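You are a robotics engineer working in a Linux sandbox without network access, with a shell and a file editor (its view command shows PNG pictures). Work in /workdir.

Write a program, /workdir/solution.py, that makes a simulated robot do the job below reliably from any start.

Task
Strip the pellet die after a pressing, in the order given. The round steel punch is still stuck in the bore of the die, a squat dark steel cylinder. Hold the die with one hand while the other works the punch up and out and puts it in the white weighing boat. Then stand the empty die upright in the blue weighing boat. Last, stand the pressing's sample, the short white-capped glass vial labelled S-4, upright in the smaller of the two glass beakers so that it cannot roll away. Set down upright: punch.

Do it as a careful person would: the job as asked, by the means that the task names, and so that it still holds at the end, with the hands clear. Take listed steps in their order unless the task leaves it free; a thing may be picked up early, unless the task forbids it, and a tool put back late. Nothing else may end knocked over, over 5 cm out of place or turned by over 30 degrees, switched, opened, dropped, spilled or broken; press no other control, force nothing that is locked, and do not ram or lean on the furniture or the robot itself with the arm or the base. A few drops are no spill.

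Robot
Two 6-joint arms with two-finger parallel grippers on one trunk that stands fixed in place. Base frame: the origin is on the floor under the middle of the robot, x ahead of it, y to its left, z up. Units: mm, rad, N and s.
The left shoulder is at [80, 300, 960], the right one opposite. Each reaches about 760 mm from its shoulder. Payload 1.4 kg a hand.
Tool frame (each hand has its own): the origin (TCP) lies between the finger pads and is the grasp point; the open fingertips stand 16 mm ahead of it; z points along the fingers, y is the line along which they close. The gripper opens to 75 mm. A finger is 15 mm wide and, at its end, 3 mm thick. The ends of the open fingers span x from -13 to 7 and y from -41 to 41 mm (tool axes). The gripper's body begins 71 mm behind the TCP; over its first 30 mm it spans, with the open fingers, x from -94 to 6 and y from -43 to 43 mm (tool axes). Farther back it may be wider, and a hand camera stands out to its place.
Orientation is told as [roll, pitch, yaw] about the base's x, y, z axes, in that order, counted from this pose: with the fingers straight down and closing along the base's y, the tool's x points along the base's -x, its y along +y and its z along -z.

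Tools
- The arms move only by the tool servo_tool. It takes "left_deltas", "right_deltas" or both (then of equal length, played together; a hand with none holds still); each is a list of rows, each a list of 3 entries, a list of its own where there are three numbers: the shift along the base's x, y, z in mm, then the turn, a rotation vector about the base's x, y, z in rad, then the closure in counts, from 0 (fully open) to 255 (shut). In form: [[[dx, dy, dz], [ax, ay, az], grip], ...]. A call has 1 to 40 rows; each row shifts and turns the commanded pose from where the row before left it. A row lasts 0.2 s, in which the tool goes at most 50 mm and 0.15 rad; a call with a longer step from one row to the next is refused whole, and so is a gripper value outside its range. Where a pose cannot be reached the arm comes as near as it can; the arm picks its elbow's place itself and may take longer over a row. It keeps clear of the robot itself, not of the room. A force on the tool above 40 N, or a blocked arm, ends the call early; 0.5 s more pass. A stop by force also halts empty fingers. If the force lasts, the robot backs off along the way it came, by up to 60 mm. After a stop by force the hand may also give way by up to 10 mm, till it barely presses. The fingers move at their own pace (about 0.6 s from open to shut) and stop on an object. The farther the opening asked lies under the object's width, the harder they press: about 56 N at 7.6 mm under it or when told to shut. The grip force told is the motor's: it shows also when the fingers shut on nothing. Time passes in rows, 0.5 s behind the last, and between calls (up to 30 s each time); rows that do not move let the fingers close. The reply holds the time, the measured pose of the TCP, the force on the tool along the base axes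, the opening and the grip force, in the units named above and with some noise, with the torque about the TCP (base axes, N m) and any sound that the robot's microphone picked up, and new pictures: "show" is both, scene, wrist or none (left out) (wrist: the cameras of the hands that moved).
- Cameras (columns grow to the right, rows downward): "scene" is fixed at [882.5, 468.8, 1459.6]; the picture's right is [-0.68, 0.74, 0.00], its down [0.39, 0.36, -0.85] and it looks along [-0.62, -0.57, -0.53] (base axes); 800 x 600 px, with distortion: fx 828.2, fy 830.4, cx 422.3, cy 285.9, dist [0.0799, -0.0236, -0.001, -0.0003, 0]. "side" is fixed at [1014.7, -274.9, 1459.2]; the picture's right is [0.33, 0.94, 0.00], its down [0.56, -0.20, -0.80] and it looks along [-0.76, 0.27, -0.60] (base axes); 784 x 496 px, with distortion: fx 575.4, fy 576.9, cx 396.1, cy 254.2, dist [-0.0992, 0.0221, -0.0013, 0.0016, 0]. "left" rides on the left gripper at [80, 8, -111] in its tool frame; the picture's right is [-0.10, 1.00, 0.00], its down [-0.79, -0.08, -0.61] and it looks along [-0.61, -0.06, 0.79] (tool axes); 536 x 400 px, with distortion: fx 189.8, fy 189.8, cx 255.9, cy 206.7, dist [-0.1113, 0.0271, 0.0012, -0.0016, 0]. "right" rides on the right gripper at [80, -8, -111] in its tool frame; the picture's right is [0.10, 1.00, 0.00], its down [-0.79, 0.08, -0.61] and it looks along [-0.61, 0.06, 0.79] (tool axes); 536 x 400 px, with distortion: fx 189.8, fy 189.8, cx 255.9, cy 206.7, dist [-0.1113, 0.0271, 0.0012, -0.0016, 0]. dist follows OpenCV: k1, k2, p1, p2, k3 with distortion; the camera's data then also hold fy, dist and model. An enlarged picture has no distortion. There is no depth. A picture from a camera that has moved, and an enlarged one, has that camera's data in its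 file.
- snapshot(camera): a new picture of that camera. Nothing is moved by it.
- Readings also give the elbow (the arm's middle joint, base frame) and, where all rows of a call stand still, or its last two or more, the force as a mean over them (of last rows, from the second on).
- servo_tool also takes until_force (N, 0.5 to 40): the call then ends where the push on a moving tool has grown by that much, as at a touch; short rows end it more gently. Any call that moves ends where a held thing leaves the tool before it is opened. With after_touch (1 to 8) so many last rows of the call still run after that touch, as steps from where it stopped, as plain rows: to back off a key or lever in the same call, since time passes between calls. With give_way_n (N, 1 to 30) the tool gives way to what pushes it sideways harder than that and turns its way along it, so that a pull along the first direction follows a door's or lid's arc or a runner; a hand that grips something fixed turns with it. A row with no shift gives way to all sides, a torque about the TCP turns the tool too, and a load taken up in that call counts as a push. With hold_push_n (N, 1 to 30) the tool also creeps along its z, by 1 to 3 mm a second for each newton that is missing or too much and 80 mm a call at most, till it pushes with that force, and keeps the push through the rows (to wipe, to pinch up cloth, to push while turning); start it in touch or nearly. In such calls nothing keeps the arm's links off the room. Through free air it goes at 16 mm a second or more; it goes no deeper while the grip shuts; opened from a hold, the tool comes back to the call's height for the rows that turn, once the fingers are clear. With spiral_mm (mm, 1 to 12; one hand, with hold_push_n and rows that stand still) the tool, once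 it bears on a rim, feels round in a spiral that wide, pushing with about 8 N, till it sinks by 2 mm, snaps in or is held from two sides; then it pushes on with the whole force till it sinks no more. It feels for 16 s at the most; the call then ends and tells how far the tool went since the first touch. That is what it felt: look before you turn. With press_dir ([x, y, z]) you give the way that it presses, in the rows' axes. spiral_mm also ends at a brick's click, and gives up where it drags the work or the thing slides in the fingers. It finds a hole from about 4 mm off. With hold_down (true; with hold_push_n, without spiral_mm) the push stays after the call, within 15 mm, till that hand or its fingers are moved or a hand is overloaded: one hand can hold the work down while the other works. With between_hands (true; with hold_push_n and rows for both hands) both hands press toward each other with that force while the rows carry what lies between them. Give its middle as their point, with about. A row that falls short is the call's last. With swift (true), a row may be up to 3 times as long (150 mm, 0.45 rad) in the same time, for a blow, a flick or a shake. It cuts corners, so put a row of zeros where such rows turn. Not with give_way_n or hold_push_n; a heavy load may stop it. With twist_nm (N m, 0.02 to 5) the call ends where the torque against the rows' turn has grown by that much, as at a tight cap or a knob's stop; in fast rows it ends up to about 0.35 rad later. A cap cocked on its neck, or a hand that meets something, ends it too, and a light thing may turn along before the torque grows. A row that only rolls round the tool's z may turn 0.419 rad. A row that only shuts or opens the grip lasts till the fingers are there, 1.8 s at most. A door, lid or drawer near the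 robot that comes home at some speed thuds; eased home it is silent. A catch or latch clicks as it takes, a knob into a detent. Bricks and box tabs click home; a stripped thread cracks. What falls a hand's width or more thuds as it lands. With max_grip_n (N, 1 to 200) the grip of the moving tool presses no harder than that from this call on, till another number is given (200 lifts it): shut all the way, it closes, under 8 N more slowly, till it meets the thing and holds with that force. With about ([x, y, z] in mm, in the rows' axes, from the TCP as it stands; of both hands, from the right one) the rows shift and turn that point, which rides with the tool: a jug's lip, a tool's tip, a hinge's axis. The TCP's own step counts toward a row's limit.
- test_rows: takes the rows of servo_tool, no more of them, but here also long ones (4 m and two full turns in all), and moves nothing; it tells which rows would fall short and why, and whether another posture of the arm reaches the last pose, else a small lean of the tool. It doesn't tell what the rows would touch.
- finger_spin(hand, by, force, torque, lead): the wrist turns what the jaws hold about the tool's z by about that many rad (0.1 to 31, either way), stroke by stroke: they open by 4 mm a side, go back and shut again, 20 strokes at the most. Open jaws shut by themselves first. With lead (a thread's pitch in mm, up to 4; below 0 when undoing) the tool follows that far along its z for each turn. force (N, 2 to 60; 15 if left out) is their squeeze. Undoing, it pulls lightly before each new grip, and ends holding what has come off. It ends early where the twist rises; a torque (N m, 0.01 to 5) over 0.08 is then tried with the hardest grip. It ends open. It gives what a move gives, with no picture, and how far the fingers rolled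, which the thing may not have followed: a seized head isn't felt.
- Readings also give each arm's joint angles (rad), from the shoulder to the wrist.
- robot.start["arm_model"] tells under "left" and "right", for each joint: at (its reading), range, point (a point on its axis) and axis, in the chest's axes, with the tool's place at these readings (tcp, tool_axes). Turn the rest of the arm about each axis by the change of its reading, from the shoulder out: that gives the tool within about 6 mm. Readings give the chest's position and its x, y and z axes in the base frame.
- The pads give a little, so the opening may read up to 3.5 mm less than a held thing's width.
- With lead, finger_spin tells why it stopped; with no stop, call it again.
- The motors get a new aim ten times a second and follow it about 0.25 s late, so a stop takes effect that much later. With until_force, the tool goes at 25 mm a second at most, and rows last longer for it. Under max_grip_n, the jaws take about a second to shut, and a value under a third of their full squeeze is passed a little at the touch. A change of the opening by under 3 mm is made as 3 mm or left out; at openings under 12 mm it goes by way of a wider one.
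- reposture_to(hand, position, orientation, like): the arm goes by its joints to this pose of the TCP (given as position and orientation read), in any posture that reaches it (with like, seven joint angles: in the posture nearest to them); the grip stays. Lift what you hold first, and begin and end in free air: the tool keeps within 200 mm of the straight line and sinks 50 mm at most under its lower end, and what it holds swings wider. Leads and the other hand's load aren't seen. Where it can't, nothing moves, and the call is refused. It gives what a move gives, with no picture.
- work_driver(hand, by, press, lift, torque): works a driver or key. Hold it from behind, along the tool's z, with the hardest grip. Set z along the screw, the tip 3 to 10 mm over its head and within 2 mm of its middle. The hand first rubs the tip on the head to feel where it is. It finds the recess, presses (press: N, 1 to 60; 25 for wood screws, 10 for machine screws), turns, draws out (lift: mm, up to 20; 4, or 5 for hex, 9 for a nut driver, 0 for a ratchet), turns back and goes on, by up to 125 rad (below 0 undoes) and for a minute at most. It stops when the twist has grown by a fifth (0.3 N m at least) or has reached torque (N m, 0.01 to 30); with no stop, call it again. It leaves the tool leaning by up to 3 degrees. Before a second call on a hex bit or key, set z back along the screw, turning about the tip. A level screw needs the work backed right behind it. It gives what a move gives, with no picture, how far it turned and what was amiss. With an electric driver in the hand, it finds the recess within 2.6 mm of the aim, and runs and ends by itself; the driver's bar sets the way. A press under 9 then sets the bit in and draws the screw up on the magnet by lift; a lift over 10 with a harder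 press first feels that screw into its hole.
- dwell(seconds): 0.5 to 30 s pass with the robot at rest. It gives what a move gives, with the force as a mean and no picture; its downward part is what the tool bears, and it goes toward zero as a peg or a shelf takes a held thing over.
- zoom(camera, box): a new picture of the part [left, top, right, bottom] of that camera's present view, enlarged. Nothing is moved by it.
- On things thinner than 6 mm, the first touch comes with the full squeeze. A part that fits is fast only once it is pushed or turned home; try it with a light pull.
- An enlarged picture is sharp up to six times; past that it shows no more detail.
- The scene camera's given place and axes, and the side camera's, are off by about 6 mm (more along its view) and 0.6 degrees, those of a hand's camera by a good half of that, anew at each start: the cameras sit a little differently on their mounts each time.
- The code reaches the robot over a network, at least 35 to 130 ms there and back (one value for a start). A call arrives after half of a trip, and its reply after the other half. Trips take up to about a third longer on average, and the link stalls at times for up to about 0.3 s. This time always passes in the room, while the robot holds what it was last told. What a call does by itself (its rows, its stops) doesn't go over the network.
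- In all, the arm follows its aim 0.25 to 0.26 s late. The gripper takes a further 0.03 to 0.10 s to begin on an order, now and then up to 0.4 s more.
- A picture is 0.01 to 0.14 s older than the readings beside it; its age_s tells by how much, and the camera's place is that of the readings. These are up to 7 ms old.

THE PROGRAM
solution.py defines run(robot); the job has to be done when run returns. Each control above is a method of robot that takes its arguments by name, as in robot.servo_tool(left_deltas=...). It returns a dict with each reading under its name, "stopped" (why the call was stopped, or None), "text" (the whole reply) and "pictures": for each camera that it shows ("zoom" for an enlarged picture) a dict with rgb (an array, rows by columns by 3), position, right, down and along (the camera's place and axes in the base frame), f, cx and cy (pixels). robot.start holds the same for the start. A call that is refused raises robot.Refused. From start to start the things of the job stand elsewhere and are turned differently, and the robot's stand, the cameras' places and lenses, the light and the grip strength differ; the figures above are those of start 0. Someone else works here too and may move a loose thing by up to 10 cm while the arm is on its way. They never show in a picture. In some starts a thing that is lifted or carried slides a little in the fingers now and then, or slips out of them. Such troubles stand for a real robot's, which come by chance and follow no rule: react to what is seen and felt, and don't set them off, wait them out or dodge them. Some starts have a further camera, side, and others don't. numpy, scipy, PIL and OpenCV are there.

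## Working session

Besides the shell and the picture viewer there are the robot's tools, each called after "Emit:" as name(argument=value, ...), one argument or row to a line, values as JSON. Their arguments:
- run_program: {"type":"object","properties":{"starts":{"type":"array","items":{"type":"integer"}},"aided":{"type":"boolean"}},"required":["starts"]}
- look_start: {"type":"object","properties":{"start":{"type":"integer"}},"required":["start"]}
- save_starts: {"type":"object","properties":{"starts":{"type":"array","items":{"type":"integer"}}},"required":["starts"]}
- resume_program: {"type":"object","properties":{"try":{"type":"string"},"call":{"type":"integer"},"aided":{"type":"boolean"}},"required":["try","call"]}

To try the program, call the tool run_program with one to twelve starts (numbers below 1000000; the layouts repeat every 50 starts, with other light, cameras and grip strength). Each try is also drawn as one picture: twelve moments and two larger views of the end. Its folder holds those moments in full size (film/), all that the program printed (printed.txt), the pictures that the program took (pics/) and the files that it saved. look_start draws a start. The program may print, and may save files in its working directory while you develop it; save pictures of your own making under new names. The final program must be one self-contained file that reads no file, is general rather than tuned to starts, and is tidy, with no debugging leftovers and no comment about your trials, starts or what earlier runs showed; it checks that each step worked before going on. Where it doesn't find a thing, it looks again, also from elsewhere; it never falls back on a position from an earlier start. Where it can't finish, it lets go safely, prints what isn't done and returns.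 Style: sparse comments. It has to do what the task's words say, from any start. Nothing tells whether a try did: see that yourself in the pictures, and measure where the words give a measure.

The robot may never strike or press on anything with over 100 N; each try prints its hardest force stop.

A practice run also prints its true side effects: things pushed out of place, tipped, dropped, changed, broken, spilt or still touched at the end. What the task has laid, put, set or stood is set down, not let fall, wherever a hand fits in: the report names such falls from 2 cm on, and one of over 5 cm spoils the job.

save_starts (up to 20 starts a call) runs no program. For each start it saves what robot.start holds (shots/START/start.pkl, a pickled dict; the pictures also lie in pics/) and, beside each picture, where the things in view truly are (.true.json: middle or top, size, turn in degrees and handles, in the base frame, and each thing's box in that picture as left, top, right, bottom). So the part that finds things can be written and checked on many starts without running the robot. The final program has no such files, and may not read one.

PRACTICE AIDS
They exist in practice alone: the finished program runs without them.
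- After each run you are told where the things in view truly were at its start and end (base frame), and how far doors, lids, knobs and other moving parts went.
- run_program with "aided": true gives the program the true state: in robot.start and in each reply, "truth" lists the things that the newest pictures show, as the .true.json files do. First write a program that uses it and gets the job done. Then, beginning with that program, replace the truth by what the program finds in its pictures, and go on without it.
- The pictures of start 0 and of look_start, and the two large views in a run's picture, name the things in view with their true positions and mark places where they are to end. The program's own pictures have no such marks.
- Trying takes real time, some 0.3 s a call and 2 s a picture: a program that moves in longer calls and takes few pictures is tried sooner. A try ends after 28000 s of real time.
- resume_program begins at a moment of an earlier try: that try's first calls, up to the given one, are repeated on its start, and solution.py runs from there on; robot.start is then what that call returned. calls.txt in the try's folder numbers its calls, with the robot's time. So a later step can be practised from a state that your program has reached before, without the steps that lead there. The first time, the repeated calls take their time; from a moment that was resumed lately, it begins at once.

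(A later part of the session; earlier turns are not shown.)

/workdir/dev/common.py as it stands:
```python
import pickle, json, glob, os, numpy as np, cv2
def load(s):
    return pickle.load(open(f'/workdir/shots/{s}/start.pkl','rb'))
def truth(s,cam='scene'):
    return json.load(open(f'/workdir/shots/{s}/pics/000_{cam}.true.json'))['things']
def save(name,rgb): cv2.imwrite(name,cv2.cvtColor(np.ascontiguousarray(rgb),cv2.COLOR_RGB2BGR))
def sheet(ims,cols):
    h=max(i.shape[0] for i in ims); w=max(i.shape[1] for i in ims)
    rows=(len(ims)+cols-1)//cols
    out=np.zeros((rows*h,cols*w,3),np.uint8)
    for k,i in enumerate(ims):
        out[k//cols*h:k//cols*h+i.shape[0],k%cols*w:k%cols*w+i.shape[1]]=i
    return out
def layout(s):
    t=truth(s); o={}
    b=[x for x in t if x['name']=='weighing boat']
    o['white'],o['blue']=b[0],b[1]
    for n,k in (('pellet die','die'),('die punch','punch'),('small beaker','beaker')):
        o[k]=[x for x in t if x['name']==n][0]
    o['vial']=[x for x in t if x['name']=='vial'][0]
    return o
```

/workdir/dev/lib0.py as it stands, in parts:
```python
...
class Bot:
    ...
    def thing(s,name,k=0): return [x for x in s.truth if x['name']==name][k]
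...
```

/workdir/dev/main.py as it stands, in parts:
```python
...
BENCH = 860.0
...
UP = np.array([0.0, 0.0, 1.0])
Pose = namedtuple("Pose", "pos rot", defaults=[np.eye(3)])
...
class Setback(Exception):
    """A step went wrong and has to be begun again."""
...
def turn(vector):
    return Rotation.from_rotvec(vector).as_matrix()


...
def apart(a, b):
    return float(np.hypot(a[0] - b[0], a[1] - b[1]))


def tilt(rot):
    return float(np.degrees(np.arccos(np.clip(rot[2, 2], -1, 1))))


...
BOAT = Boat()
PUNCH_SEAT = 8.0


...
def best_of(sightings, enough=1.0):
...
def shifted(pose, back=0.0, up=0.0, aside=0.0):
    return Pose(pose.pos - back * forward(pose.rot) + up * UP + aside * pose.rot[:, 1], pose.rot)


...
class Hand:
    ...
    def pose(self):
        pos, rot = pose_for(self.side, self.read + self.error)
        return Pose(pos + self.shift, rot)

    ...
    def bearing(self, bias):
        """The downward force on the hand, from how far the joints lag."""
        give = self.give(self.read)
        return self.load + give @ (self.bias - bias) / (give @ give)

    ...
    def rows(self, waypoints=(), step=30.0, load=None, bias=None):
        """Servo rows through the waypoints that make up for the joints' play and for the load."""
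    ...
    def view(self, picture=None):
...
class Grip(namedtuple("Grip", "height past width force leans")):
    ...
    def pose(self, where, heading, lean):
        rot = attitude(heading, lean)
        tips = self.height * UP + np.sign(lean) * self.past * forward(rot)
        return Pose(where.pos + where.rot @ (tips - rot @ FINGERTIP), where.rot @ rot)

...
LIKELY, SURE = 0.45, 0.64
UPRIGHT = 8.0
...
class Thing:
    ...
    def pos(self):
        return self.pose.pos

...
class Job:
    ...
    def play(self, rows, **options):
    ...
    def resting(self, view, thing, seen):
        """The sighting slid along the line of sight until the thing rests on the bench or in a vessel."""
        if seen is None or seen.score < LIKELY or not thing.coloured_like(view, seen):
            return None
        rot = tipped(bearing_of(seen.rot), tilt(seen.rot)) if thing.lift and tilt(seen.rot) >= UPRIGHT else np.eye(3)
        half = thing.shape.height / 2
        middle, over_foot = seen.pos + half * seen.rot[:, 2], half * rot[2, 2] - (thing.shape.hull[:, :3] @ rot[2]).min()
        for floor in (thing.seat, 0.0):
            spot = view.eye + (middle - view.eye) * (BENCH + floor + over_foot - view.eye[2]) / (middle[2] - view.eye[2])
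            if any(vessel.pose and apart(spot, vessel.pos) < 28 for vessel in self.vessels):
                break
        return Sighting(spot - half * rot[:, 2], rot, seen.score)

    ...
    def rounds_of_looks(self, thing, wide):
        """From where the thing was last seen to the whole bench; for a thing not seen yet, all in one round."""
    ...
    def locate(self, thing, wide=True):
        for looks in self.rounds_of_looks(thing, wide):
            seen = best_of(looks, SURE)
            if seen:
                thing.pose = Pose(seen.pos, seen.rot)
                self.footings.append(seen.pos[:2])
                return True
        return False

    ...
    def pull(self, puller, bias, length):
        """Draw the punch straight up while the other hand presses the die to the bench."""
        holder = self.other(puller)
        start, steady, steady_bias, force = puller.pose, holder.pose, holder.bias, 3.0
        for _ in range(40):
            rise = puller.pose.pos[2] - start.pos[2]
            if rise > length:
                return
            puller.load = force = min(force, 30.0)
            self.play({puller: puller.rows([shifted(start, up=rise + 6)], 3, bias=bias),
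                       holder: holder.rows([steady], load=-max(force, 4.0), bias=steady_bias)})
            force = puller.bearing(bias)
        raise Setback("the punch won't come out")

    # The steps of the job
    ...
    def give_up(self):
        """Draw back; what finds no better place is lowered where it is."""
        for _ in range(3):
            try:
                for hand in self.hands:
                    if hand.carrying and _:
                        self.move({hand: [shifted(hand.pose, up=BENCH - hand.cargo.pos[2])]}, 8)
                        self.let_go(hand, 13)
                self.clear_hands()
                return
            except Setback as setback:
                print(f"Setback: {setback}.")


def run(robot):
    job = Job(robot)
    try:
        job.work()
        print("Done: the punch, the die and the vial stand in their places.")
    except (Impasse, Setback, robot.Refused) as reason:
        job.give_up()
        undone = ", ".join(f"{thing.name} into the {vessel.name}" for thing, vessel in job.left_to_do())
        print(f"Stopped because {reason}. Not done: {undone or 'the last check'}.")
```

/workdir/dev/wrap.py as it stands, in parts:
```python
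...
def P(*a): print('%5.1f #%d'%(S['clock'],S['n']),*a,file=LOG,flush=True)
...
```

```bash
cd /workdir; for s in 2 3 4; do echo == $s; awk '/> pull/,/> put/' runs/013_start$s/log.txt | sed 's/= None//; s/  */ /g' | cut -c1-200; done
```

```text
== 2
 67.5 #68 > pull left 42.00
 68.7 #69 at left [477.6 34.6 923.6] tilt 62.8 load 3.0 right [475.2 14.1 897.2] tilt 58.5 load -4.0
 69.8 #70 at left [477.6 34.5 926.9] tilt 62.8 load 2.8 right [475.3 14.1 897.5] tilt 58.5 load -4.0
 71.0 #71 at left [477.5 34.5 929. ] tilt 62.7 load 2.6 right [475.4 14. 897.7] tilt 58.5 load -4.0
 72.1 #72 at left [477.6 35.1 931.6] tilt 62.6 load 2.5 right [475.1 14.1 897.9] tilt 58.4 load -4.0
 73.3 #73 at left [477.7 34.8 934.4] tilt 62.6 load 2.5 right [475.1 14.1 897.8] tilt 58.4 load -4.0
 74.5 #74 at left [477.9 34.5 937.6] tilt 62.6 load 2.7 right [475.2 13.8 897.8] tilt 58.4 load -4.0
 75.7 #75 at left [477.7 34.6 940.9] tilt 62.6 load 2.8 right [475.2 13.7 897.6] tilt 58.4 load -4.0
 76.9 #76 at left [477.9 34.7 945.4] tilt 62.6 load 3.0 right [475.2 13.7 897.6] tilt 58.4 load -4.0
 78.0 #77 at left [478. 34.7 950.7] tilt 62.5 load 3.4 right [475.2 13.7 897.6] tilt 58.4 load -4.0
 79.3 #78 at left [478.9 33.1 963.5] tilt 63.2 load 3.9 right [475.2 13.7 897.6] tilt 58.4 load -4.0
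 80.8 #80 weigh left [ 0. -0. -0. 0. -0. 0.] load 2.9
 82.2 #82 held[23] left PUNCH 0.60 [42.9 0.2 31.4] d [ 1.1 0.2 -1.1] tilt 117.8 | true [474. 65. 945.] tilt 1
 82.2 #82 check_hold left hold [42.7 0.2 31.9] swing -62.6 side -0.0 w 33.0
 82.2 #82 > put left white boat
== 3
 38.5 #38 > pull left 42.00
 39.8 #39 at left [406.2 -44.8 930.1] tilt 62.8 load 3.0 right [389. -59.5 897.9] tilt 58.9 load -4.0
 40.9 #40 at left [405.5 -44.9 936.8] tilt 62.9 load 3.1 right [389.3 -59.7 897.9] tilt 58.9 load -4.0
 42.1 #41 at left [405.7 -44.9 943.2] tilt 62.9 load 3.1 right [389.2 -59.6 898.1] tilt 58.8 load -4.0
 43.3 #42 at left [405.2 -44.9 952.8] tilt 62.9 load 3.2 right [389.1 -59.6 898.1] tilt 58.9 load -4.0
 44.5 #43 at left [406.6 -45.8 963.3] tilt 63.1 load 3.0 right [389.1 -59.6 898.1] tilt 58.9 load -4.0
 45.6 #44 at left [405.5 -44.3 969.1] tilt 62.9 load 2.6 right [389.1 -59.6 898.1] tilt 58.9 load -4.0
 46.4 #45 weigh left [-0. -0. -0. 0. 0. -0.] load 2.5
 47.6 #47 held[13] left PUNCH 0.56 [43.3 -0.2 32. ] d [-1.3 -0.2 -1.3] tilt 118.8 | true [414. -8. 951.] tilt 1
 47.6 #47 check_hold left hold [43.6 -0.2 32.5] swing -63.0 side -0.0 w 33.1
 47.6 #47 > put left white boat
== 4
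 44.6 #56 > pull left 42.00
 45.8 #57 at left [393.3 73.1 926.9] tilt 63.0 load 3.0 right [399.6 52.9 897.2] tilt 58.8 load -4.0
 47.0 #58 at left [392.8 72.9 932.4] tilt 63.2 load 2.7 right [399.7 52.8 897.3] tilt 58.7 load -4.0
 48.1 #59 at left [392.9 73.3 936.8] tilt 62.8 load 2.0 right [399.4 53. 897.5] tilt 58.7 load -4.0
 49.3 #60 at left [393.2 74. 942.2] tilt 63.0 load 1.7 right [399.6 52.9 897.4] tilt 58.7 load -4.0
 50.7 #61 at left [393.2 74. 945.6] tilt 62.7 load 1.3 right [400. 53.2 897.8] tilt 58.8 load -4.0
 51.9 #62 at left [393.1 74. 946.7] tilt 62.7 load 1.0 right [399.7 53.4 897.7] tilt 58.8 load -4.0
 53.1 #63 at left [393.1 74. 947.2] tilt 62.4 load 0.3 right [399.7 53.3 897.8] tilt 58.8 load -4.0
 54.4 #64 at left [393.4 74.4 947.3] tilt 62.2 load 0.1 right [399.6 53.3 897.8] tilt 58.8 load -4.0
 55.6 #65 at left [393.4 74.5 947.4] tilt 62.2 load 0.0 right [399.4 53.2 897.9] tilt 58.8 load -4.0
 56.8 #66 at left [393.4 74.5 947.4] tilt 62.2 load -0.1 right [399.5 53.2 898. ] tilt 58.8 load -4.0
 58.0 #67 at left [392.6 74.3 947.7] tilt 62.0 load -0.1 right [399. 53.4 897.8] tilt 58.8 load -4.0
 59.1 #68 at left [392.9 74.8 948.2] tilt 61.9 load 0.2 right [399. 53.3 897.8] tilt 58.8 load -4.0
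 60.3 #69 at left [392.2 74.5 951.4] tilt 62.3 load 0.7 right [399.2 53. 897.8] tilt 58.8 load -4.0
 61.5 #70 at left [392.5 74.8 953.5] tilt 62.3 load 1.1 right [399.2 53.1 897.8] tilt 58.8 load -4.0
 62.7 #71 at left [389.9 76.5 953.6] tilt 61.6 load 1.2 right [399.2 53.1 897.8] tilt 58.8 load -4.0
 63.9 #72 at left [391.9 73.9 958.1] tilt 62.4 load 2.1 right [399.2 53. 897.8] tilt 58.8 load -4.0
 65.1 #73 at left [391.3 74.5 961.1] tilt 62.5 load 2.5 right [399.2 53.1 897.8] tilt 58.8 load -4.0
 66.2 #74 at left [392.1 74.5 964.7] tilt 62.6 load 2.5 right [399.2 53. 897.8] tilt 58.8 load -4.0
 67.0 #75 weigh left [ 0. -0. 0. 0. 0. 0.] load 2.4
 68.4 #77 held[28] left PUNCH 0.63 [42.8 0.1 32.6] d [ 0.8 0.1 -0.1] tilt 117.5 | true [376. 87. 944.] tilt 1
 68.4 #77 check_hold left hold [42.8 0.1 32.7] swing -62.7 side -0.1 w 33.0
 68.4 #77 > put left white boat
```

```bash
cd /workdir; awk '$1>270 && $1<340' runs/013_start0/log.txt | grep -vE 'look\[|study\[|locate .* = True|dq ' | sed 's/= None//; s/  */ /g' | cut -c1-200 | head -80; ls runs/013_start0/film; cat runs/013_start0/printed.txt | head -30
```

```text
274.2 #249 > approach left die -60 63 [0, 1, 2, 3]
284.6 #259 arrived [ 0.4 -0.2 -0.3] shift [-5.9 -5.4 -0. ] err [-0.4 0.2 0.1 -0.6 -0.3 2.5]
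286.1 #260 at left [434.2 6.3 919.9] tilt 63.1 load 0.0
286.1 #260 grip left 0 200 width 32.8
286.1 #260 > approach right die 100 59 [2, 3]
288.7 #263 arrived [ 0.2 -0.8 0.4] shift [-10.6 -7.1 -0. ] err [ 0.1 0. 0.2 -0.6 -1.4 0.1]
290.2 #264 at right [440.8 -14.1 898.2] tilt 59.0 load 0.0
290.2 #264 grip right 0 200 width 51.5
290.2 #264 > pull left 42.00
291.3 #265 at left [434.9 6.2 925.1] tilt 63.2 load 3.0 right [440.8 -14.3 897.4] tilt 58.9 load -4.0
292.5 #266 at left [434.8 6.7 928.5] tilt 63.2 load 2.7 right [440.8 -14.2 897.6] tilt 59.0 load -4.0
293.7 #267 at left [434.8 6.4 931.2] tilt 63.0 load 2.2 right [440.8 -14.2 897.7] tilt 59.0 load -4.0
294.9 #268 at left [434.7 6.4 932.4] tilt 63.0 load 1.8 right [440.8 -14.2 897.7] tilt 59.0 load -4.0
296.1 #269 at left [435. 6.8 932.5] tilt 62.8 load 1.2 right [440.7 -14.2 897.7] tilt 59.0 load -4.0
297.2 #270 at left [434.7 6.5 932.6] tilt 62.6 load 0.8 right [440.7 -14.2 897.7] tilt 59.0 load -4.0
298.4 #271 at left [434.5 6.4 932.5] tilt 62.6 load 0.6 right [440.7 -14.1 897.7] tilt 59.0 load -4.0
299.6 #272 at left [434.5 6.4 932.5] tilt 62.6 load 0.4 right [440.7 -14.1 897.7] tilt 59.0 load -4.0
300.8 #273 at left [434.4 6.4 932.5] tilt 62.6 load 0.2 right [440.7 -14.1 897.7] tilt 59.0 load -4.0
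302.0 #274 at left [434.4 6.4 932.4] tilt 62.6 load 0.1 right [440.7 -14.1 897.7] tilt 59.0 load -4.0
303.1 #275 at left [434.4 6.6 932.3] tilt 62.5 load -0.1 right [440.7 -14.1 897.7] tilt 59.0 load -4.0
304.5 #276 at left [434.5 6.7 932.2] tilt 62.5 load -0.1 right [440.7 -13.8 897.9] tilt 59.0 load -4.0
305.6 #277 at left [434.4 6.7 932.3] tilt 62.5 load -0.2 right [440.6 -14. 897.7] tilt 59.0 load -4.0
306.8 #278 at left [434.3 6.6 932.3] tilt 62.5 load -0.2 right [440.6 -14. 897.8] tilt 59.0 load -4.0
308.0 #279 at left [434.2 6.5 932.4] tilt 62.5 load -0.2 right [440.6 -14. 897.8] tilt 59.0 load -4.0
309.2 #280 at left [434.4 6.8 932.3] tilt 62.4 load -0.2 right [440.6 -13.9 897.8] tilt 59.0 load -4.0
310.4 #281 at left [434.7 7.1 932.4] tilt 62.4 load -0.1 right [440.6 -13.9 897.8] tilt 59.0 load -4.0
311.5 #282 at left [434.4 6.8 932.5] tilt 62.4 load 0.1 right [440.8 -14.2 897.7] tilt 59.0 load -4.0
312.7 #283 at left [434.4 6.7 932.7] tilt 62.4 load 0.3 right [440.6 -13.8 898. ] tilt 59.0 load -4.0
313.9 #284 at left [434.5 6.9 932.7] tilt 62.4 load 0.5 right [440.5 -13.8 898. ] tilt 59.0 load -4.0
315.1 #285 at left [434.4 6.8 932.9] tilt 62.4 load 0.6 right [440.5 -13.8 897.9] tilt 58.8 load -4.0
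316.2 #286 at left [434.7 7.1 932.8] tilt 62.4 load 0.8 right [440.4 -13.8 897.9] tilt 58.8 load -4.0
317.4 #287 at left [435. 7.8 932.9] tilt 62.4 load 0.9 right [440.7 -14.1 897.9] tilt 58.8 load -4.0
318.6 #288 at left [435.1 8. 933. ] tilt 62.3 load 1.1 right [441. -14.5 898. ] tilt 59.0 load -4.0
319.8 #289 at left [435.1 8. 933.2] tilt 62.3 load 1.3 right [440.9 -14.4 898.1] tilt 59.0 load -4.0
320.9 #290 at left [435. 7.7 933.3] tilt 62.3 load 1.5 right [440.8 -14.3 898. ] tilt 59.0 load -4.0
322.1 #291 at left [434.5 7.1 934.1] tilt 62.3 load 1.7 right [440.8 -14.3 898. ] tilt 59.0 load -4.0
323.3 #292 at left [434.8 7.1 935. ] tilt 62.3 load 2.0 right [440.8 -14.3 898. ] tilt 59.0 load -4.0
324.5 #293 at left [435. 7.3 936.8] tilt 62.5 load 2.3 right [440.8 -14.3 898. ] tilt 59.0 load -4.0
325.6 #294 at left [434.9 7.2 938.5] tilt 62.6 load 2.5 right [440.8 -14.3 898. ] tilt 59.0 load -4.0
326.8 #295 at left [435.4 8.2 941. ] tilt 62.6 load 2.6 right [440.8 -14.3 898. ] tilt 59.0 load -4.0
328.0 #296 at left [434.8 7.4 943.8] tilt 62.6 load 2.7 right [440.8 -14.3 898. ] tilt 59.0 load -4.0
329.2 #297 at left [434.6 7.2 947.3] tilt 62.8 load 2.8 right [440.9 -14.4 897.8] tilt 58.8 load -4.0
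330.4 #298 at left [434.5 7.2 950.6] tilt 62.9 load 2.7 right [440.9 -14.4 897.8] tilt 58.8 load -4.0
331.5 #299 at left [434.6 7.5 953.3] tilt 63.0 load 2.6 right [441.1 -14.6 897.9] tilt 58.8 load -4.0
332.7 #300 at left [432.6 8. 953.6] tilt 62.2 load 2.1 right [441. -14.6 897.8] tilt 59.0 load -4.0
334.0 #301 at left [432.7 7.9 955.3] tilt 62.4 load 2.4 right [440.8 -14.3 897.8] tilt 59.0 load -4.0
335.1 #302 at left [432. 6.5 958.2] tilt 62.7 load 2.9 right [440.8 -14.2 897.8] tilt 59.0 load -4.0
336.3 #303 at left [433.5 6.4 961.9] tilt 63.1 load 3.0 right [440.8 -14.3 897.8] tilt 59.0 load -4.0
337.5 #304 at left [432.7 6.8 963.9] tilt 62.9 load 2.7 right [440.8 -14.3 897.8] tilt 59.0 load -4.0
337.5 #304 ! pull the punch won't come out
337.5 #304 ! strip the punch won't come out
337.5 #304 ! advance the punch won't come out
338.4 #305 > let_go left 22
339.4 #306 at left [429. 9.9 958.6] tilt 61.2 load 0.0
339.4 #306 grip left 54.80 width 54.7
00_0s.png
01_18s.png
02_64s.png
03_100s.png
04_139s.png
05_216s.png
06_303s.png
07_444s.png
08_492s.png
09_552s.png
10_637s.png
11_695s.png
Setback: the punch won't come out.
Setback: the punch won't come out.
Setback: the punch won't come out.
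Setback: the punch isn't where it was.
Setback: the punch isn't where it was.
Setback: the punch isn't where it was.
Setback: the punch isn't where it was.
Setback: the punch isn't where it was.
Setback: the punch isn't where it was.
Setback: the punch isn't where it was.
Setback: the punch isn't where it was.
Setback: the punch isn't where it was.
Setback: the punch isn't where it was.
Setback: the punch isn't where it was.
Setback: the punch isn't where it was.
Setback: the punch isn't where it was.
Stopped because too many setbacks. Not done: punch into the white boat, die into the blue boat, vial into the small beaker.
```

```bash
cd /workdir; ./lg 013_start4 013_start2 | cut -c1-200
```

```text
== 013_start4
 4.6 #33 take_stock blue boat [528.6 -79.6 860. ] | white boat [394. 239.1 860. ] | small beaker [ 377.1 -199.7 859. ] | die [396.2 63.9 860. ] | vial [ 366.6 -138.6 859. ]
 4.6 #33 > approach right die 105 59 [0, 1]
 24.9 #37 > approach left die -60 63 [0, 1, 2, 3]
 38.2 #50 arrived [ 0.1 0.5 -0.2] shift [0. 5.1 0. ] err [0.2 0.5 0.6 1.4 3.2 3.9]
 39.7 #51 > approach right die 105 59 [2, 3]
 43.1 #55 arrived [ 1.1 0.2 -0.6] shift [-2.6 13.8 0. ] err [ 0.6 0.2 0.1 -0.1 -2.2 -0.3]
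 68.4 #77 check_hold left hold [42.8 0.1 32.7] swing -62.7 side -0.1 w 33.0
 68.4 #77 > put left white boat
 71.7 #81 check_hold left hold [42.4 0.2 32.4] swing -62.8 side 0.1 w 33.0
 73.6 #84 check_hold left hold [42.6 0.2 32.8] swing -62.6 side 0.0 w 33.0
 91.6 #102 study[39] scene vial [ 357.2 -130.9 865.4] axis [-0.0, 0.02, 1.0] 0.60 | true [ 360. -150. 890.] tilt 0
 91.6 #103 study[40] side vial [ 367.6 -146.3 862.9] axis [0.01, 0.01, 1.0] 0.60 | true [ 360. -150. 890.] tilt 0
 91.6 #104 take_stock blue boat [528.2 -81.3 860. ] | white boat [396.2 239.2 860. ] | small beaker [ 376.6 -200.9 859. ] | die [394.8 64.3 860. ] | vial [ 354.1 -138.3 859. ] | punch [388.3 244.2 863
 91.6 #104 plan_transfer die [528.2 -81.3 867. ] blue boat = (0.79 right 50.00 30) 
 91.6 #104 > approach right die 50 30 [0, 1, 2, 3]
101.8 #108 ! pick the die isn't where it was
101.8 #108 ! advance the die isn't where it was
106.2 #115 study[49] scene die [436.8 126.7 885.9] axis [0.38, 0.92, -0.04] 0.42 | true [446. 127. 880.] tilt 0
106.2 #116 study[50] side die [446.3 127. 856.6] axis [-0.0, -0.0, 1.0] 0.69 | true [446. 127. 880.] tilt 0
106.2 #119 study[53] scene vial [ 357. -131.6 864.7] axis [-0.01, 0.02, 1.0] 0.60 | true [ 360. -150. 890.] tilt 0
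106.2 #120 study[54] side vial [ 368.2 -145.8 863.6] axis [0.01, 0.01, 1.0] 0.60 | true [ 360. -150. 890.] tilt 0
106.2 #121 take_stock blue boat [528.1 -81.8 860. ] | white boat [396.1 239.1 860. ] | small beaker [ 377. -200. 859.] | die [449.5 127.9 860. ] | vial [ 363.5 -148.4 859. ] | punch [388.4 244.3 863. 
106.2 #121 plan_transfer die [528.1 -81.8 867. ] blue boat = (0.79 right 50.00 35) 
106.2 #121 > approach right die 50 35 [0, 1, 2, 3]
128.0 #133 arrived [-1. -0. -0.3] shift [3.7 6.4 0. ] err [ 0.3 0.5 0.2 0.6 -2.4 -0.9]
133.8 #139 check_hold right hold [22.6 0.1 36.9] swing -35.1 side 0.1 w 51.5
133.8 #139 > put right blue boat
137.3 #143 check_hold right hold [22.4 0. 37.2] swing -35.0 side 0.1 w 51.5
141.5 #147 check_hold right hold [22.5 -0. 37.1] swing -34.9 side 0.2 w 51.5
151.6 #158 study[69] scene die [521. -82.2 882.4] axis [0.34, 0.7, 0.62] 0.31 | true [533. -94. 887.] tilt 0
151.6 #159 study[70] side die [538.4 -46.3 885.5] axis [0.64, -0.77, -0.03] 0.34 | true [533. -94. 887.] tilt 0
151.6 #162 study[73] scene vial [ 357.4 -130.3 866.1] axis [-0.0, 0.02, 1.0] 0.60 | true [ 360. -150. 890.] tilt 0
151.6 #163 study[74] side vial [ 367. -146.6 862.5] axis [0.01, 0.01, 1.0] 0.60 | true [ 360. -150. 890.] tilt 0
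151.6 #164 take_stock blue boat [528.5 -81. 860. ] | white boat [395.9 238.8 860. ] | small beaker [ 376.5 -201.1 859. ] | die [528.2 -82.8 867. ] | vial [ 363.4 -148.4 859. ] | punch [388.3 244.1 863
151.6 #164 plan_transfer vial [ 376.5 -201.1 863. ] small beaker = (0.73 right 100.00 20) 
151.6 #164 > approach right vial 100 20 [0, 1, 2, 3]
169.3 #172 arrived [-0.4 -0.8 -0.2] shift [2.4 9.6 0. ] err [ 0.4 0.4 0.5 -0.3 -3.2 -0.9]
172.7 #175 check_hold right hold [21.1 -0.6 67.2] swing -20.1 side -0.2 w 23.7
172.7 #175 > put right small beaker
177.3 #178 check_hold right hold [21. -0.6 67.4] swing -20.1 side 0.3 w 23.7
180.1 #182 check_hold right hold [21. -0.8 67.4] swing -20.1 side 0.5 w 23.7
182.2 #185 check_hold right hold [21.1 -1. 67. ] swing -20.0 side 0.7 w 23.7
190.8 #197 study[92] scene die [520.6 -83.5 881.2] axis [0.34, 0.7, 0.62] 0.32 | true [533. -94. 887.] tilt 0
190.8 #198 study[93] side die [538.2 -46.3 885.3] axis [0.64, -0.77, -0.03] 0.34 | true [533. -94. 887.] tilt 0
190.8 #201 study[96] scene vial [ 380. -198.5 865.9] axis [-0.01, 0.02, 1.0] 0.54 | true [ 385. -213. 893.] tilt 0
190.8 #202 study[97] side vial [ 385.9 -211.7 861.3] axis [0.02, -0.0, 1.0] 0.49 | true [ 385. -213. 893.] tilt 0
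190.8 #203 take_stock blue boat [528.5 -81.4 860. ] | white boat [395.8 238.5 860. ] | small beaker [ 376.5 -201.8 859. ] | die [528.2 -82.8 867. ] | vial [ 378.1 -202.9 862. ] | punch [388.3 244.1 86
190.8 #203 end; real 384 {'servo_tool': 208, 'zoom': 118, 'snapshot': 9}
== 013_start2
 4.6 #15 take_stock blue boat [ 522.7 -102.6 860. ] | white boat [507.5 115.2 860. ] | small beaker [ 608.3 -245.7 859. ] | die [499.9 3.4 860. ] | vial [ 459.1 -195.9 859. ]
 4.6 #15 roomier_spot left 0.12 = [479.9 23.4 860. ] 
 4.6 #15 plan_transfer die [479.9 23.4 860. ] None = (0.79 left -30.00 30) 
 4.6 #15 > approach left die -30 30 [0, 1, 2, 3]
 22.7 #24 arrived [-0.6 -0.8 0.3] shift [-16.2 0.6 -0. ] err [-0.5 0. -0. -3.2 1.7 1.1]
 30.2 #31 MOVE off left [-1.8 0.8 5.2] calls 6 q [-33.1 45.4 56.3 51.7 0.2 -4.1]
 30.2 #32 check_hold left hold [22.1 0. 39.5] swing -29.6 side 0.0 w 51.5
 30.2 #32 > put_aside left
 32.7 #35 check_hold left hold [22.1 0. 39.6] swing -29.5 side 0.1 w 51.5
 37.8 #41 MOVE off left [-1.8 -0.1 -1.1] calls 6 q [-31.4 39. 70.2 45.2 -5.8 6.4]
 45.5 #50 take_stock blue boat [ 521.8 -105.3 860. ] | white boat [507.1 114.4 860. ] | small beaker [ 608.3 -246.2 859. ] | die [478.6 25.2 860. ] | vial [ 458.8 -196.5 859. ]
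 45.5 #50 > approach right die 75 59 [0, 1]
 52.3 #54 > approach left die -80 63 [0, 1, 2, 3]
 62.4 #63 arrived [ 0.5 0.2 -0.3] shift [-16.6 4. -0. ] err [-0.4 -0. -0.1 -3.5 1.3 1.7]
 63.5 #64 > approach right die 75 59 [2, 3]
 66.0 #67 arrived [-0.3 -0.2 -0.5] shift [ 9.6 1.2 -0. ] err [-0.2 0.9 0.4 1.1 -0.7 0.4]
 82.2 #82 check_hold left hold [42.7 0.2 31.9] swing -62.6 side -0.0 w 33.0
 82.2 #82 > put left white boat
 90.3 #92 check_hold left hold [42.8 0. 31.7] swing -62.6 side -0.0 w 33.0
 93.4 #96 check_hold left hold [42.5 -0. 32.1] swing -62.6 side 0.0 w 33.0
110.6 #112 take_stock blue boat [ 521.7 -105.5 860. ] | white boat [551. 77.9 860. ] | small beaker [ 608.2 -246.6 859. ] | die [478.7 25. 860. ] | vial [ 458.7 -196.8 859. ] | punch [547.8 78.9 863. 
110.6 #112 plan_transfer die [ 521.7 -105.5 867. ] blue boat = (0.79 right 40.00 30) 
110.6 #112 > approach right die 40 30 [0, 1, 2, 3]
124.7 #124 arrived [-0.3 0. -0.8] shift [13.5 1.4 0. ] err [-0.4 0.7 0.2 3.1 0.1 -0.7]
132.3 #132 check_hold right hold [21.2 -0.1 38.4] swing -29.7 side 0.1 w 51.5
132.3 #132 > put right blue boat
134.1 #135 check_hold right hold [20.9 -0.3 38.7] swing -29.7 side 0.3 w 51.5
137.8 #139 check_hold right hold [21. -0.2 38.6] swing -29.7 side 0.3 w 51.5
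146.7 #150 take_stock blue boat [ 521.2 -107.1 860. ] | white boat [551. 77.9 860. ] | small beaker [ 608.2 -246.7 859. ] | die [ 520.8 -108.3 867. ] | vial [ 458.6 -196.8 859. ] | punch [547.8 78.8 8
146.7 #150 plan_transfer vial [ 608.2 -246.7 863. ] small beaker = (0.79 right 10.00 36) 
146.7 #150 > approach right vial 10 36 [0, 1, 2, 3]
154.9 #157 arrived [-0.6 0.6 0.1] shift [18. 5.7 0. ] err [-0.5 0.7 0.1 4.5 0.6 -1.4]
158.2 #160 check_hold right hold [32.2 -0.3 58.2] swing -36.0 side -0.1 w 23.7
158.2 #160 > put right small beaker
160.8 #163 check_hold right hold [32.2 -0.4 58.3] swing -35.9 side -0.0 w 23.7
163.1 #166 check_hold right hold [32.1 -0.6 58.3] swing -35.9 side 0.2 w 23.7
166.8 #171 check_hold right hold [32.1 -0.9 58.2] swing -35.9 side 0.5 w 23.7
175.8 #183 study[68] scene vial [ 612. -241. 867.8] axis [-0.01, 0.01, 1.0] 0.56 | true [ 612. -249. 893.] tilt 0
175.8 #184 study[69] side vial [ 608.7 -244.4 864.1] axis [0.0, 0.01, 1.0] 0.62 | true [ 612. -249. 893.] tilt 0
175.8 #185 take_stock blue boat [ 521.2 -107.1 860. ] | white boat [551. 77.8 860. ] | small beaker [ 607.9 -246.9 859. ] | die [ 520.8 -108.3 867. ] | vial [ 607.2 -244.9 862. ] | punch [547.8 78.8 8
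175.8 #185 end; real 359 {'servo_tool': 245, 'zoom': 77, 'snapshot': 7}
```

```bash
cd /workdir; ls shots/0 shots/0/pics; python3 - <<'E'
import json,glob,numpy as np,collections
A=collections.defaultdict(list)
for s in range(40):
    seen={}
    for f in glob.glob(f'shots/{s}/pics/*.true.json'):
        d=json.load(open(f))
        d=d if isinstance(d,list) else d.get('things',d)
        for t in d:
            seen[(t['name'],tuple(t.get('centre') or t.get('top')))]=t
    for (n,c),t in seen.items(): A[n].append((s,c,t.get('size')))
for n,v in A.items():
    c=np.array([x[1] for x in v]); print(n,len(v),c.min(0),c.max(0),v[0][2])
E
```

```text
shots/0:
pics
start.pkl

shots/0/pics:
000_left.json
000_left.png
000_left.true.json
000_right.json
000_right.png
000_right.true.json
000_scene.json
000_scene.png
000_scene.true.json
000_side.json
000_side.png
000_side.true.json
pellet die 40 [400. -50. 880.] [500.  50. 880.] [52.0, 52.0, 40.0]
die punch 40 [400. -50. 893.] [500.  50. 893.] [34.0, 34.0, 51.0]
weighing boat 80 [ 366. -179.  870.] [644. 369. 870.] [70.0, 70.0, 20.0]
vial 53 [ 360. -250.  890.] [700. 658. 893.] [27.0, 27.0, 60.0]
small beaker 40 [ 383. -379.  898.] [611. -48. 898.] [60.0, 57.0, 76.0]
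vial cap 108 [ 360. -250.  917.] [700. 658. 956.] [24.0, 24.0, 12.0]
tall vial 68 [600. 400. 908.] [700. 627. 911.] [27.0, 27.0, 96.0]
teaspoon 40 [590. 180. 867.] [690. 280. 867.] [140.0, 29.0, 14.0]
stirring rod 40 [ 580. -400.  863.] [ 680. -300.  863.] [250.0, 7.0, 7.0]
balance tare button 37 [702. 150. 917.] [802. 250. 917.] None
pellet press power button 24 [ 680. -455.  955.] [ 780. -355.  955.] None
pellet press release button 19 [ 707. -455.  976.] [ 807. -355.  976.] None
top bench unit drawer 14 [ 600. -600.  688.] [ 650. -550.  688.] None
pellet press start button 5 [ 735. -455.  998.] [ 785. -355.  998.] None
vortex mixer 12 [ 667. -570.  897.] [ 767. -520.  897.] [128.0, 133.0, 75.0]
mixer cup 4 [ 670. -520.  942.] [ 770. -520.  942.] None
pellet press guard door 1 [ 761. -279. 1100.] [ 761. -279. 1100.] None
magnetic stir bar 2 [ 641. -640.  864.] [ 691. -640.  864.] [25.0, 8.0, 8.0]
```

View /workdir/runs/013_start4/film.png

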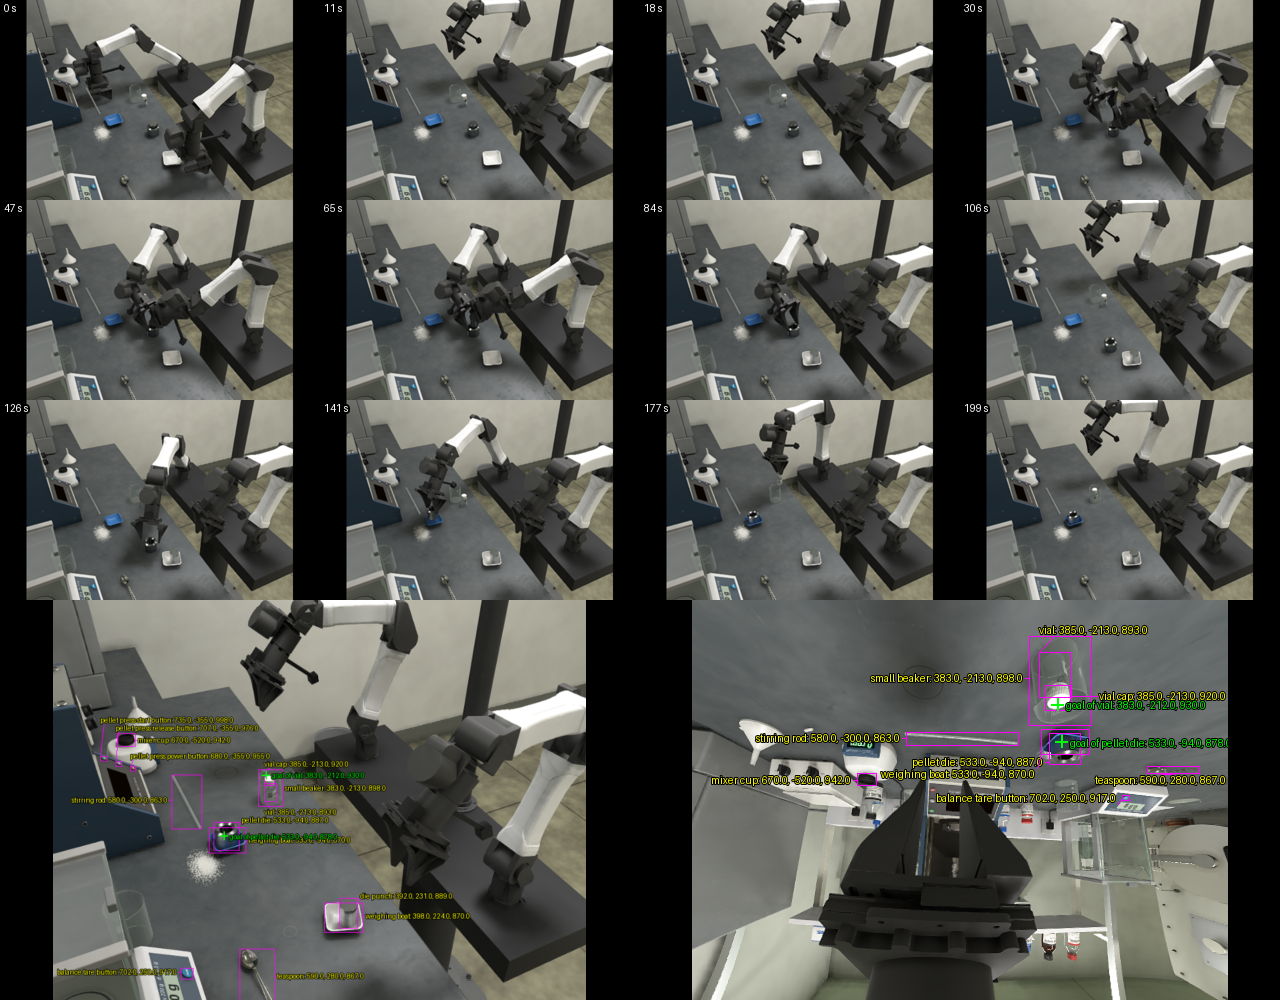

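```bash
cd /workdir; cp dev/main.py dev/main_v2.py; python3 - <<'E'
s=open('dev/main.py').read()
def rep(a,b):
    global s
    assert s.count(a)==1,(s.count(a),a)
    s=s.replace(a,b)
rep('''        start, steady, steady_bias, force = puller.pose, holder.pose, holder.bias, 3.0
        for _ in range(40):
            rise = puller.pose.pos[2] - start.pos[2]
            if rise > length:
                return
            puller.load = force = min(force, 30.0)
            self.play({puller: puller.rows([shifted(start, up=rise + 6)], 3, bias=bias),
                       holder: holder.rows([steady], load=-max(force, 4.0), bias=steady_bias)})
            force = puller.bearing(bias)
        raise Setback("the punch won't come out")
''','''        start, steady, steady_bias = puller.pose, holder.pose, holder.bias
        force, rise = PUNCH_WEIGHT, 0.0
        for stroke in range(40):
            twist = turn(UP * 0.06 * (-1) ** stroke * (force > 2 * PUNCH_WEIGHT))
            axis = start.pos + start.rot @ puller.hold.pos
            goal = Pose(axis + twist @ (start.pos - axis) + (rise + 7) * UP, twist @ start.rot)
            puller.load = force
            self.play({puller: puller.rows([goal], 3, bias=bias),
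                       holder: holder.rows([steady], load=-force - 1, bias=steady_bias)})
            gained = puller.pose.pos[2] - start.pos[2] - rise
            rise += gained
            if rise > length:
                return
            force = np.clip(force + np.clip(1 - gained / 5, -1, 1), PUNCH_WEIGHT, 25)
        raise Setback("the punch won't come out")
''')
rep('''PUNCH_SEAT = 8.0
''','''PUNCH_SEAT, DIE_TOP = 8.0, 40.0
PUNCH_WEIGHT = 2.8
''')
rep('''        """The sighting slid along the line of sight until the thing rests on the bench or in a vessel."""''',
'''        """The sighting slid along the line of sight until the thing rests on the die, in a vessel or on the bench."""''')
rep('''        for floor in (thing.seat, 0.0):
            spot = view.eye + (middle - view.eye) * (BENCH + floor + over_foot - view.eye[2]) / (middle[2] - view.eye[2])
            if any(vessel.pose and apart(spot, vessel.pos) < 28 for vessel in self.vessels):
                break
''','''        floors = [(self.die.pos[2] + DIE_TOP, self.die)] if thing is self.punch else []
        floors += [(BENCH + thing.seat, vessel) for vessel in self.vessels if vessel.pose]
        for floor, base in floors + [(BENCH, None)]:
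            spot = view.eye + (middle - view.eye) * (floor + over_foot - view.eye[2]) / (middle[2] - view.eye[2])
            if base and apart(spot, base.pos) < 28:
                break
''')
rep('''        for looks in self.rounds_of_looks(thing, wide):
            seen = best_of(looks, SURE)
            if seen:
''','''        seen = None
        for count, looks in enumerate(self.rounds_of_looks(thing, wide)):
            seen = best_of(chain([seen], looks), SURE)
            if seen and (count or seen.score > SURE or tilt(seen.rot) < UPRIGHT):
''')
rep('''        for _ in range(3):
            try:
                for hand in self.hands:
                    if hand.carrying and _:
''','''        for attempt in range(3):
            try:
                for hand in self.hands:
                    if hand.carrying and attempt:
''')
open('dev/main.py','w').write(s)
E
grep -n "ROUNDS" dev/main.py
```

```text
612:ROUNDS = 18
1170:        for _ in range(ROUNDS):
```

```bash
cd /workdir; python3 - <<'E'
s=open('dev/main.py').read()
def rep(a,b):
    global s
    assert s.count(a)==1,(s.count(a),a)
    s=s.replace(a,b)
rep('''tilt(seen.rot) < UPRIGHT):
                thing.pose = Pose(seen.pos, seen.rot)
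                self.footings.append(seen.pos[:2])
                return True
        return False
''','''tilt(seen.rot) < UPRIGHT):
                break
        if seen:
            thing.pose = Pose(seen.pos, seen.rot)
            self.footings.append(seen.pos[:2])
        return seen is not None
''')
open('dev/main.py','w').write(s)
w=open('dev/wrap.py').read()
w=w.replace("def run(robot):\n    t=time.time()\n","def run(robot):\n    t=time.time(); import os; P('cwd',os.getcwd())\n")
open('dev/wrap.py','w').write(w)
E
cat solution.py; python3 -c "
import sys; sys.path.insert(0,'dev'); import main"
```

```text
import sys; sys.path.insert(0,'/workdir/dev')
from wrap import run
```

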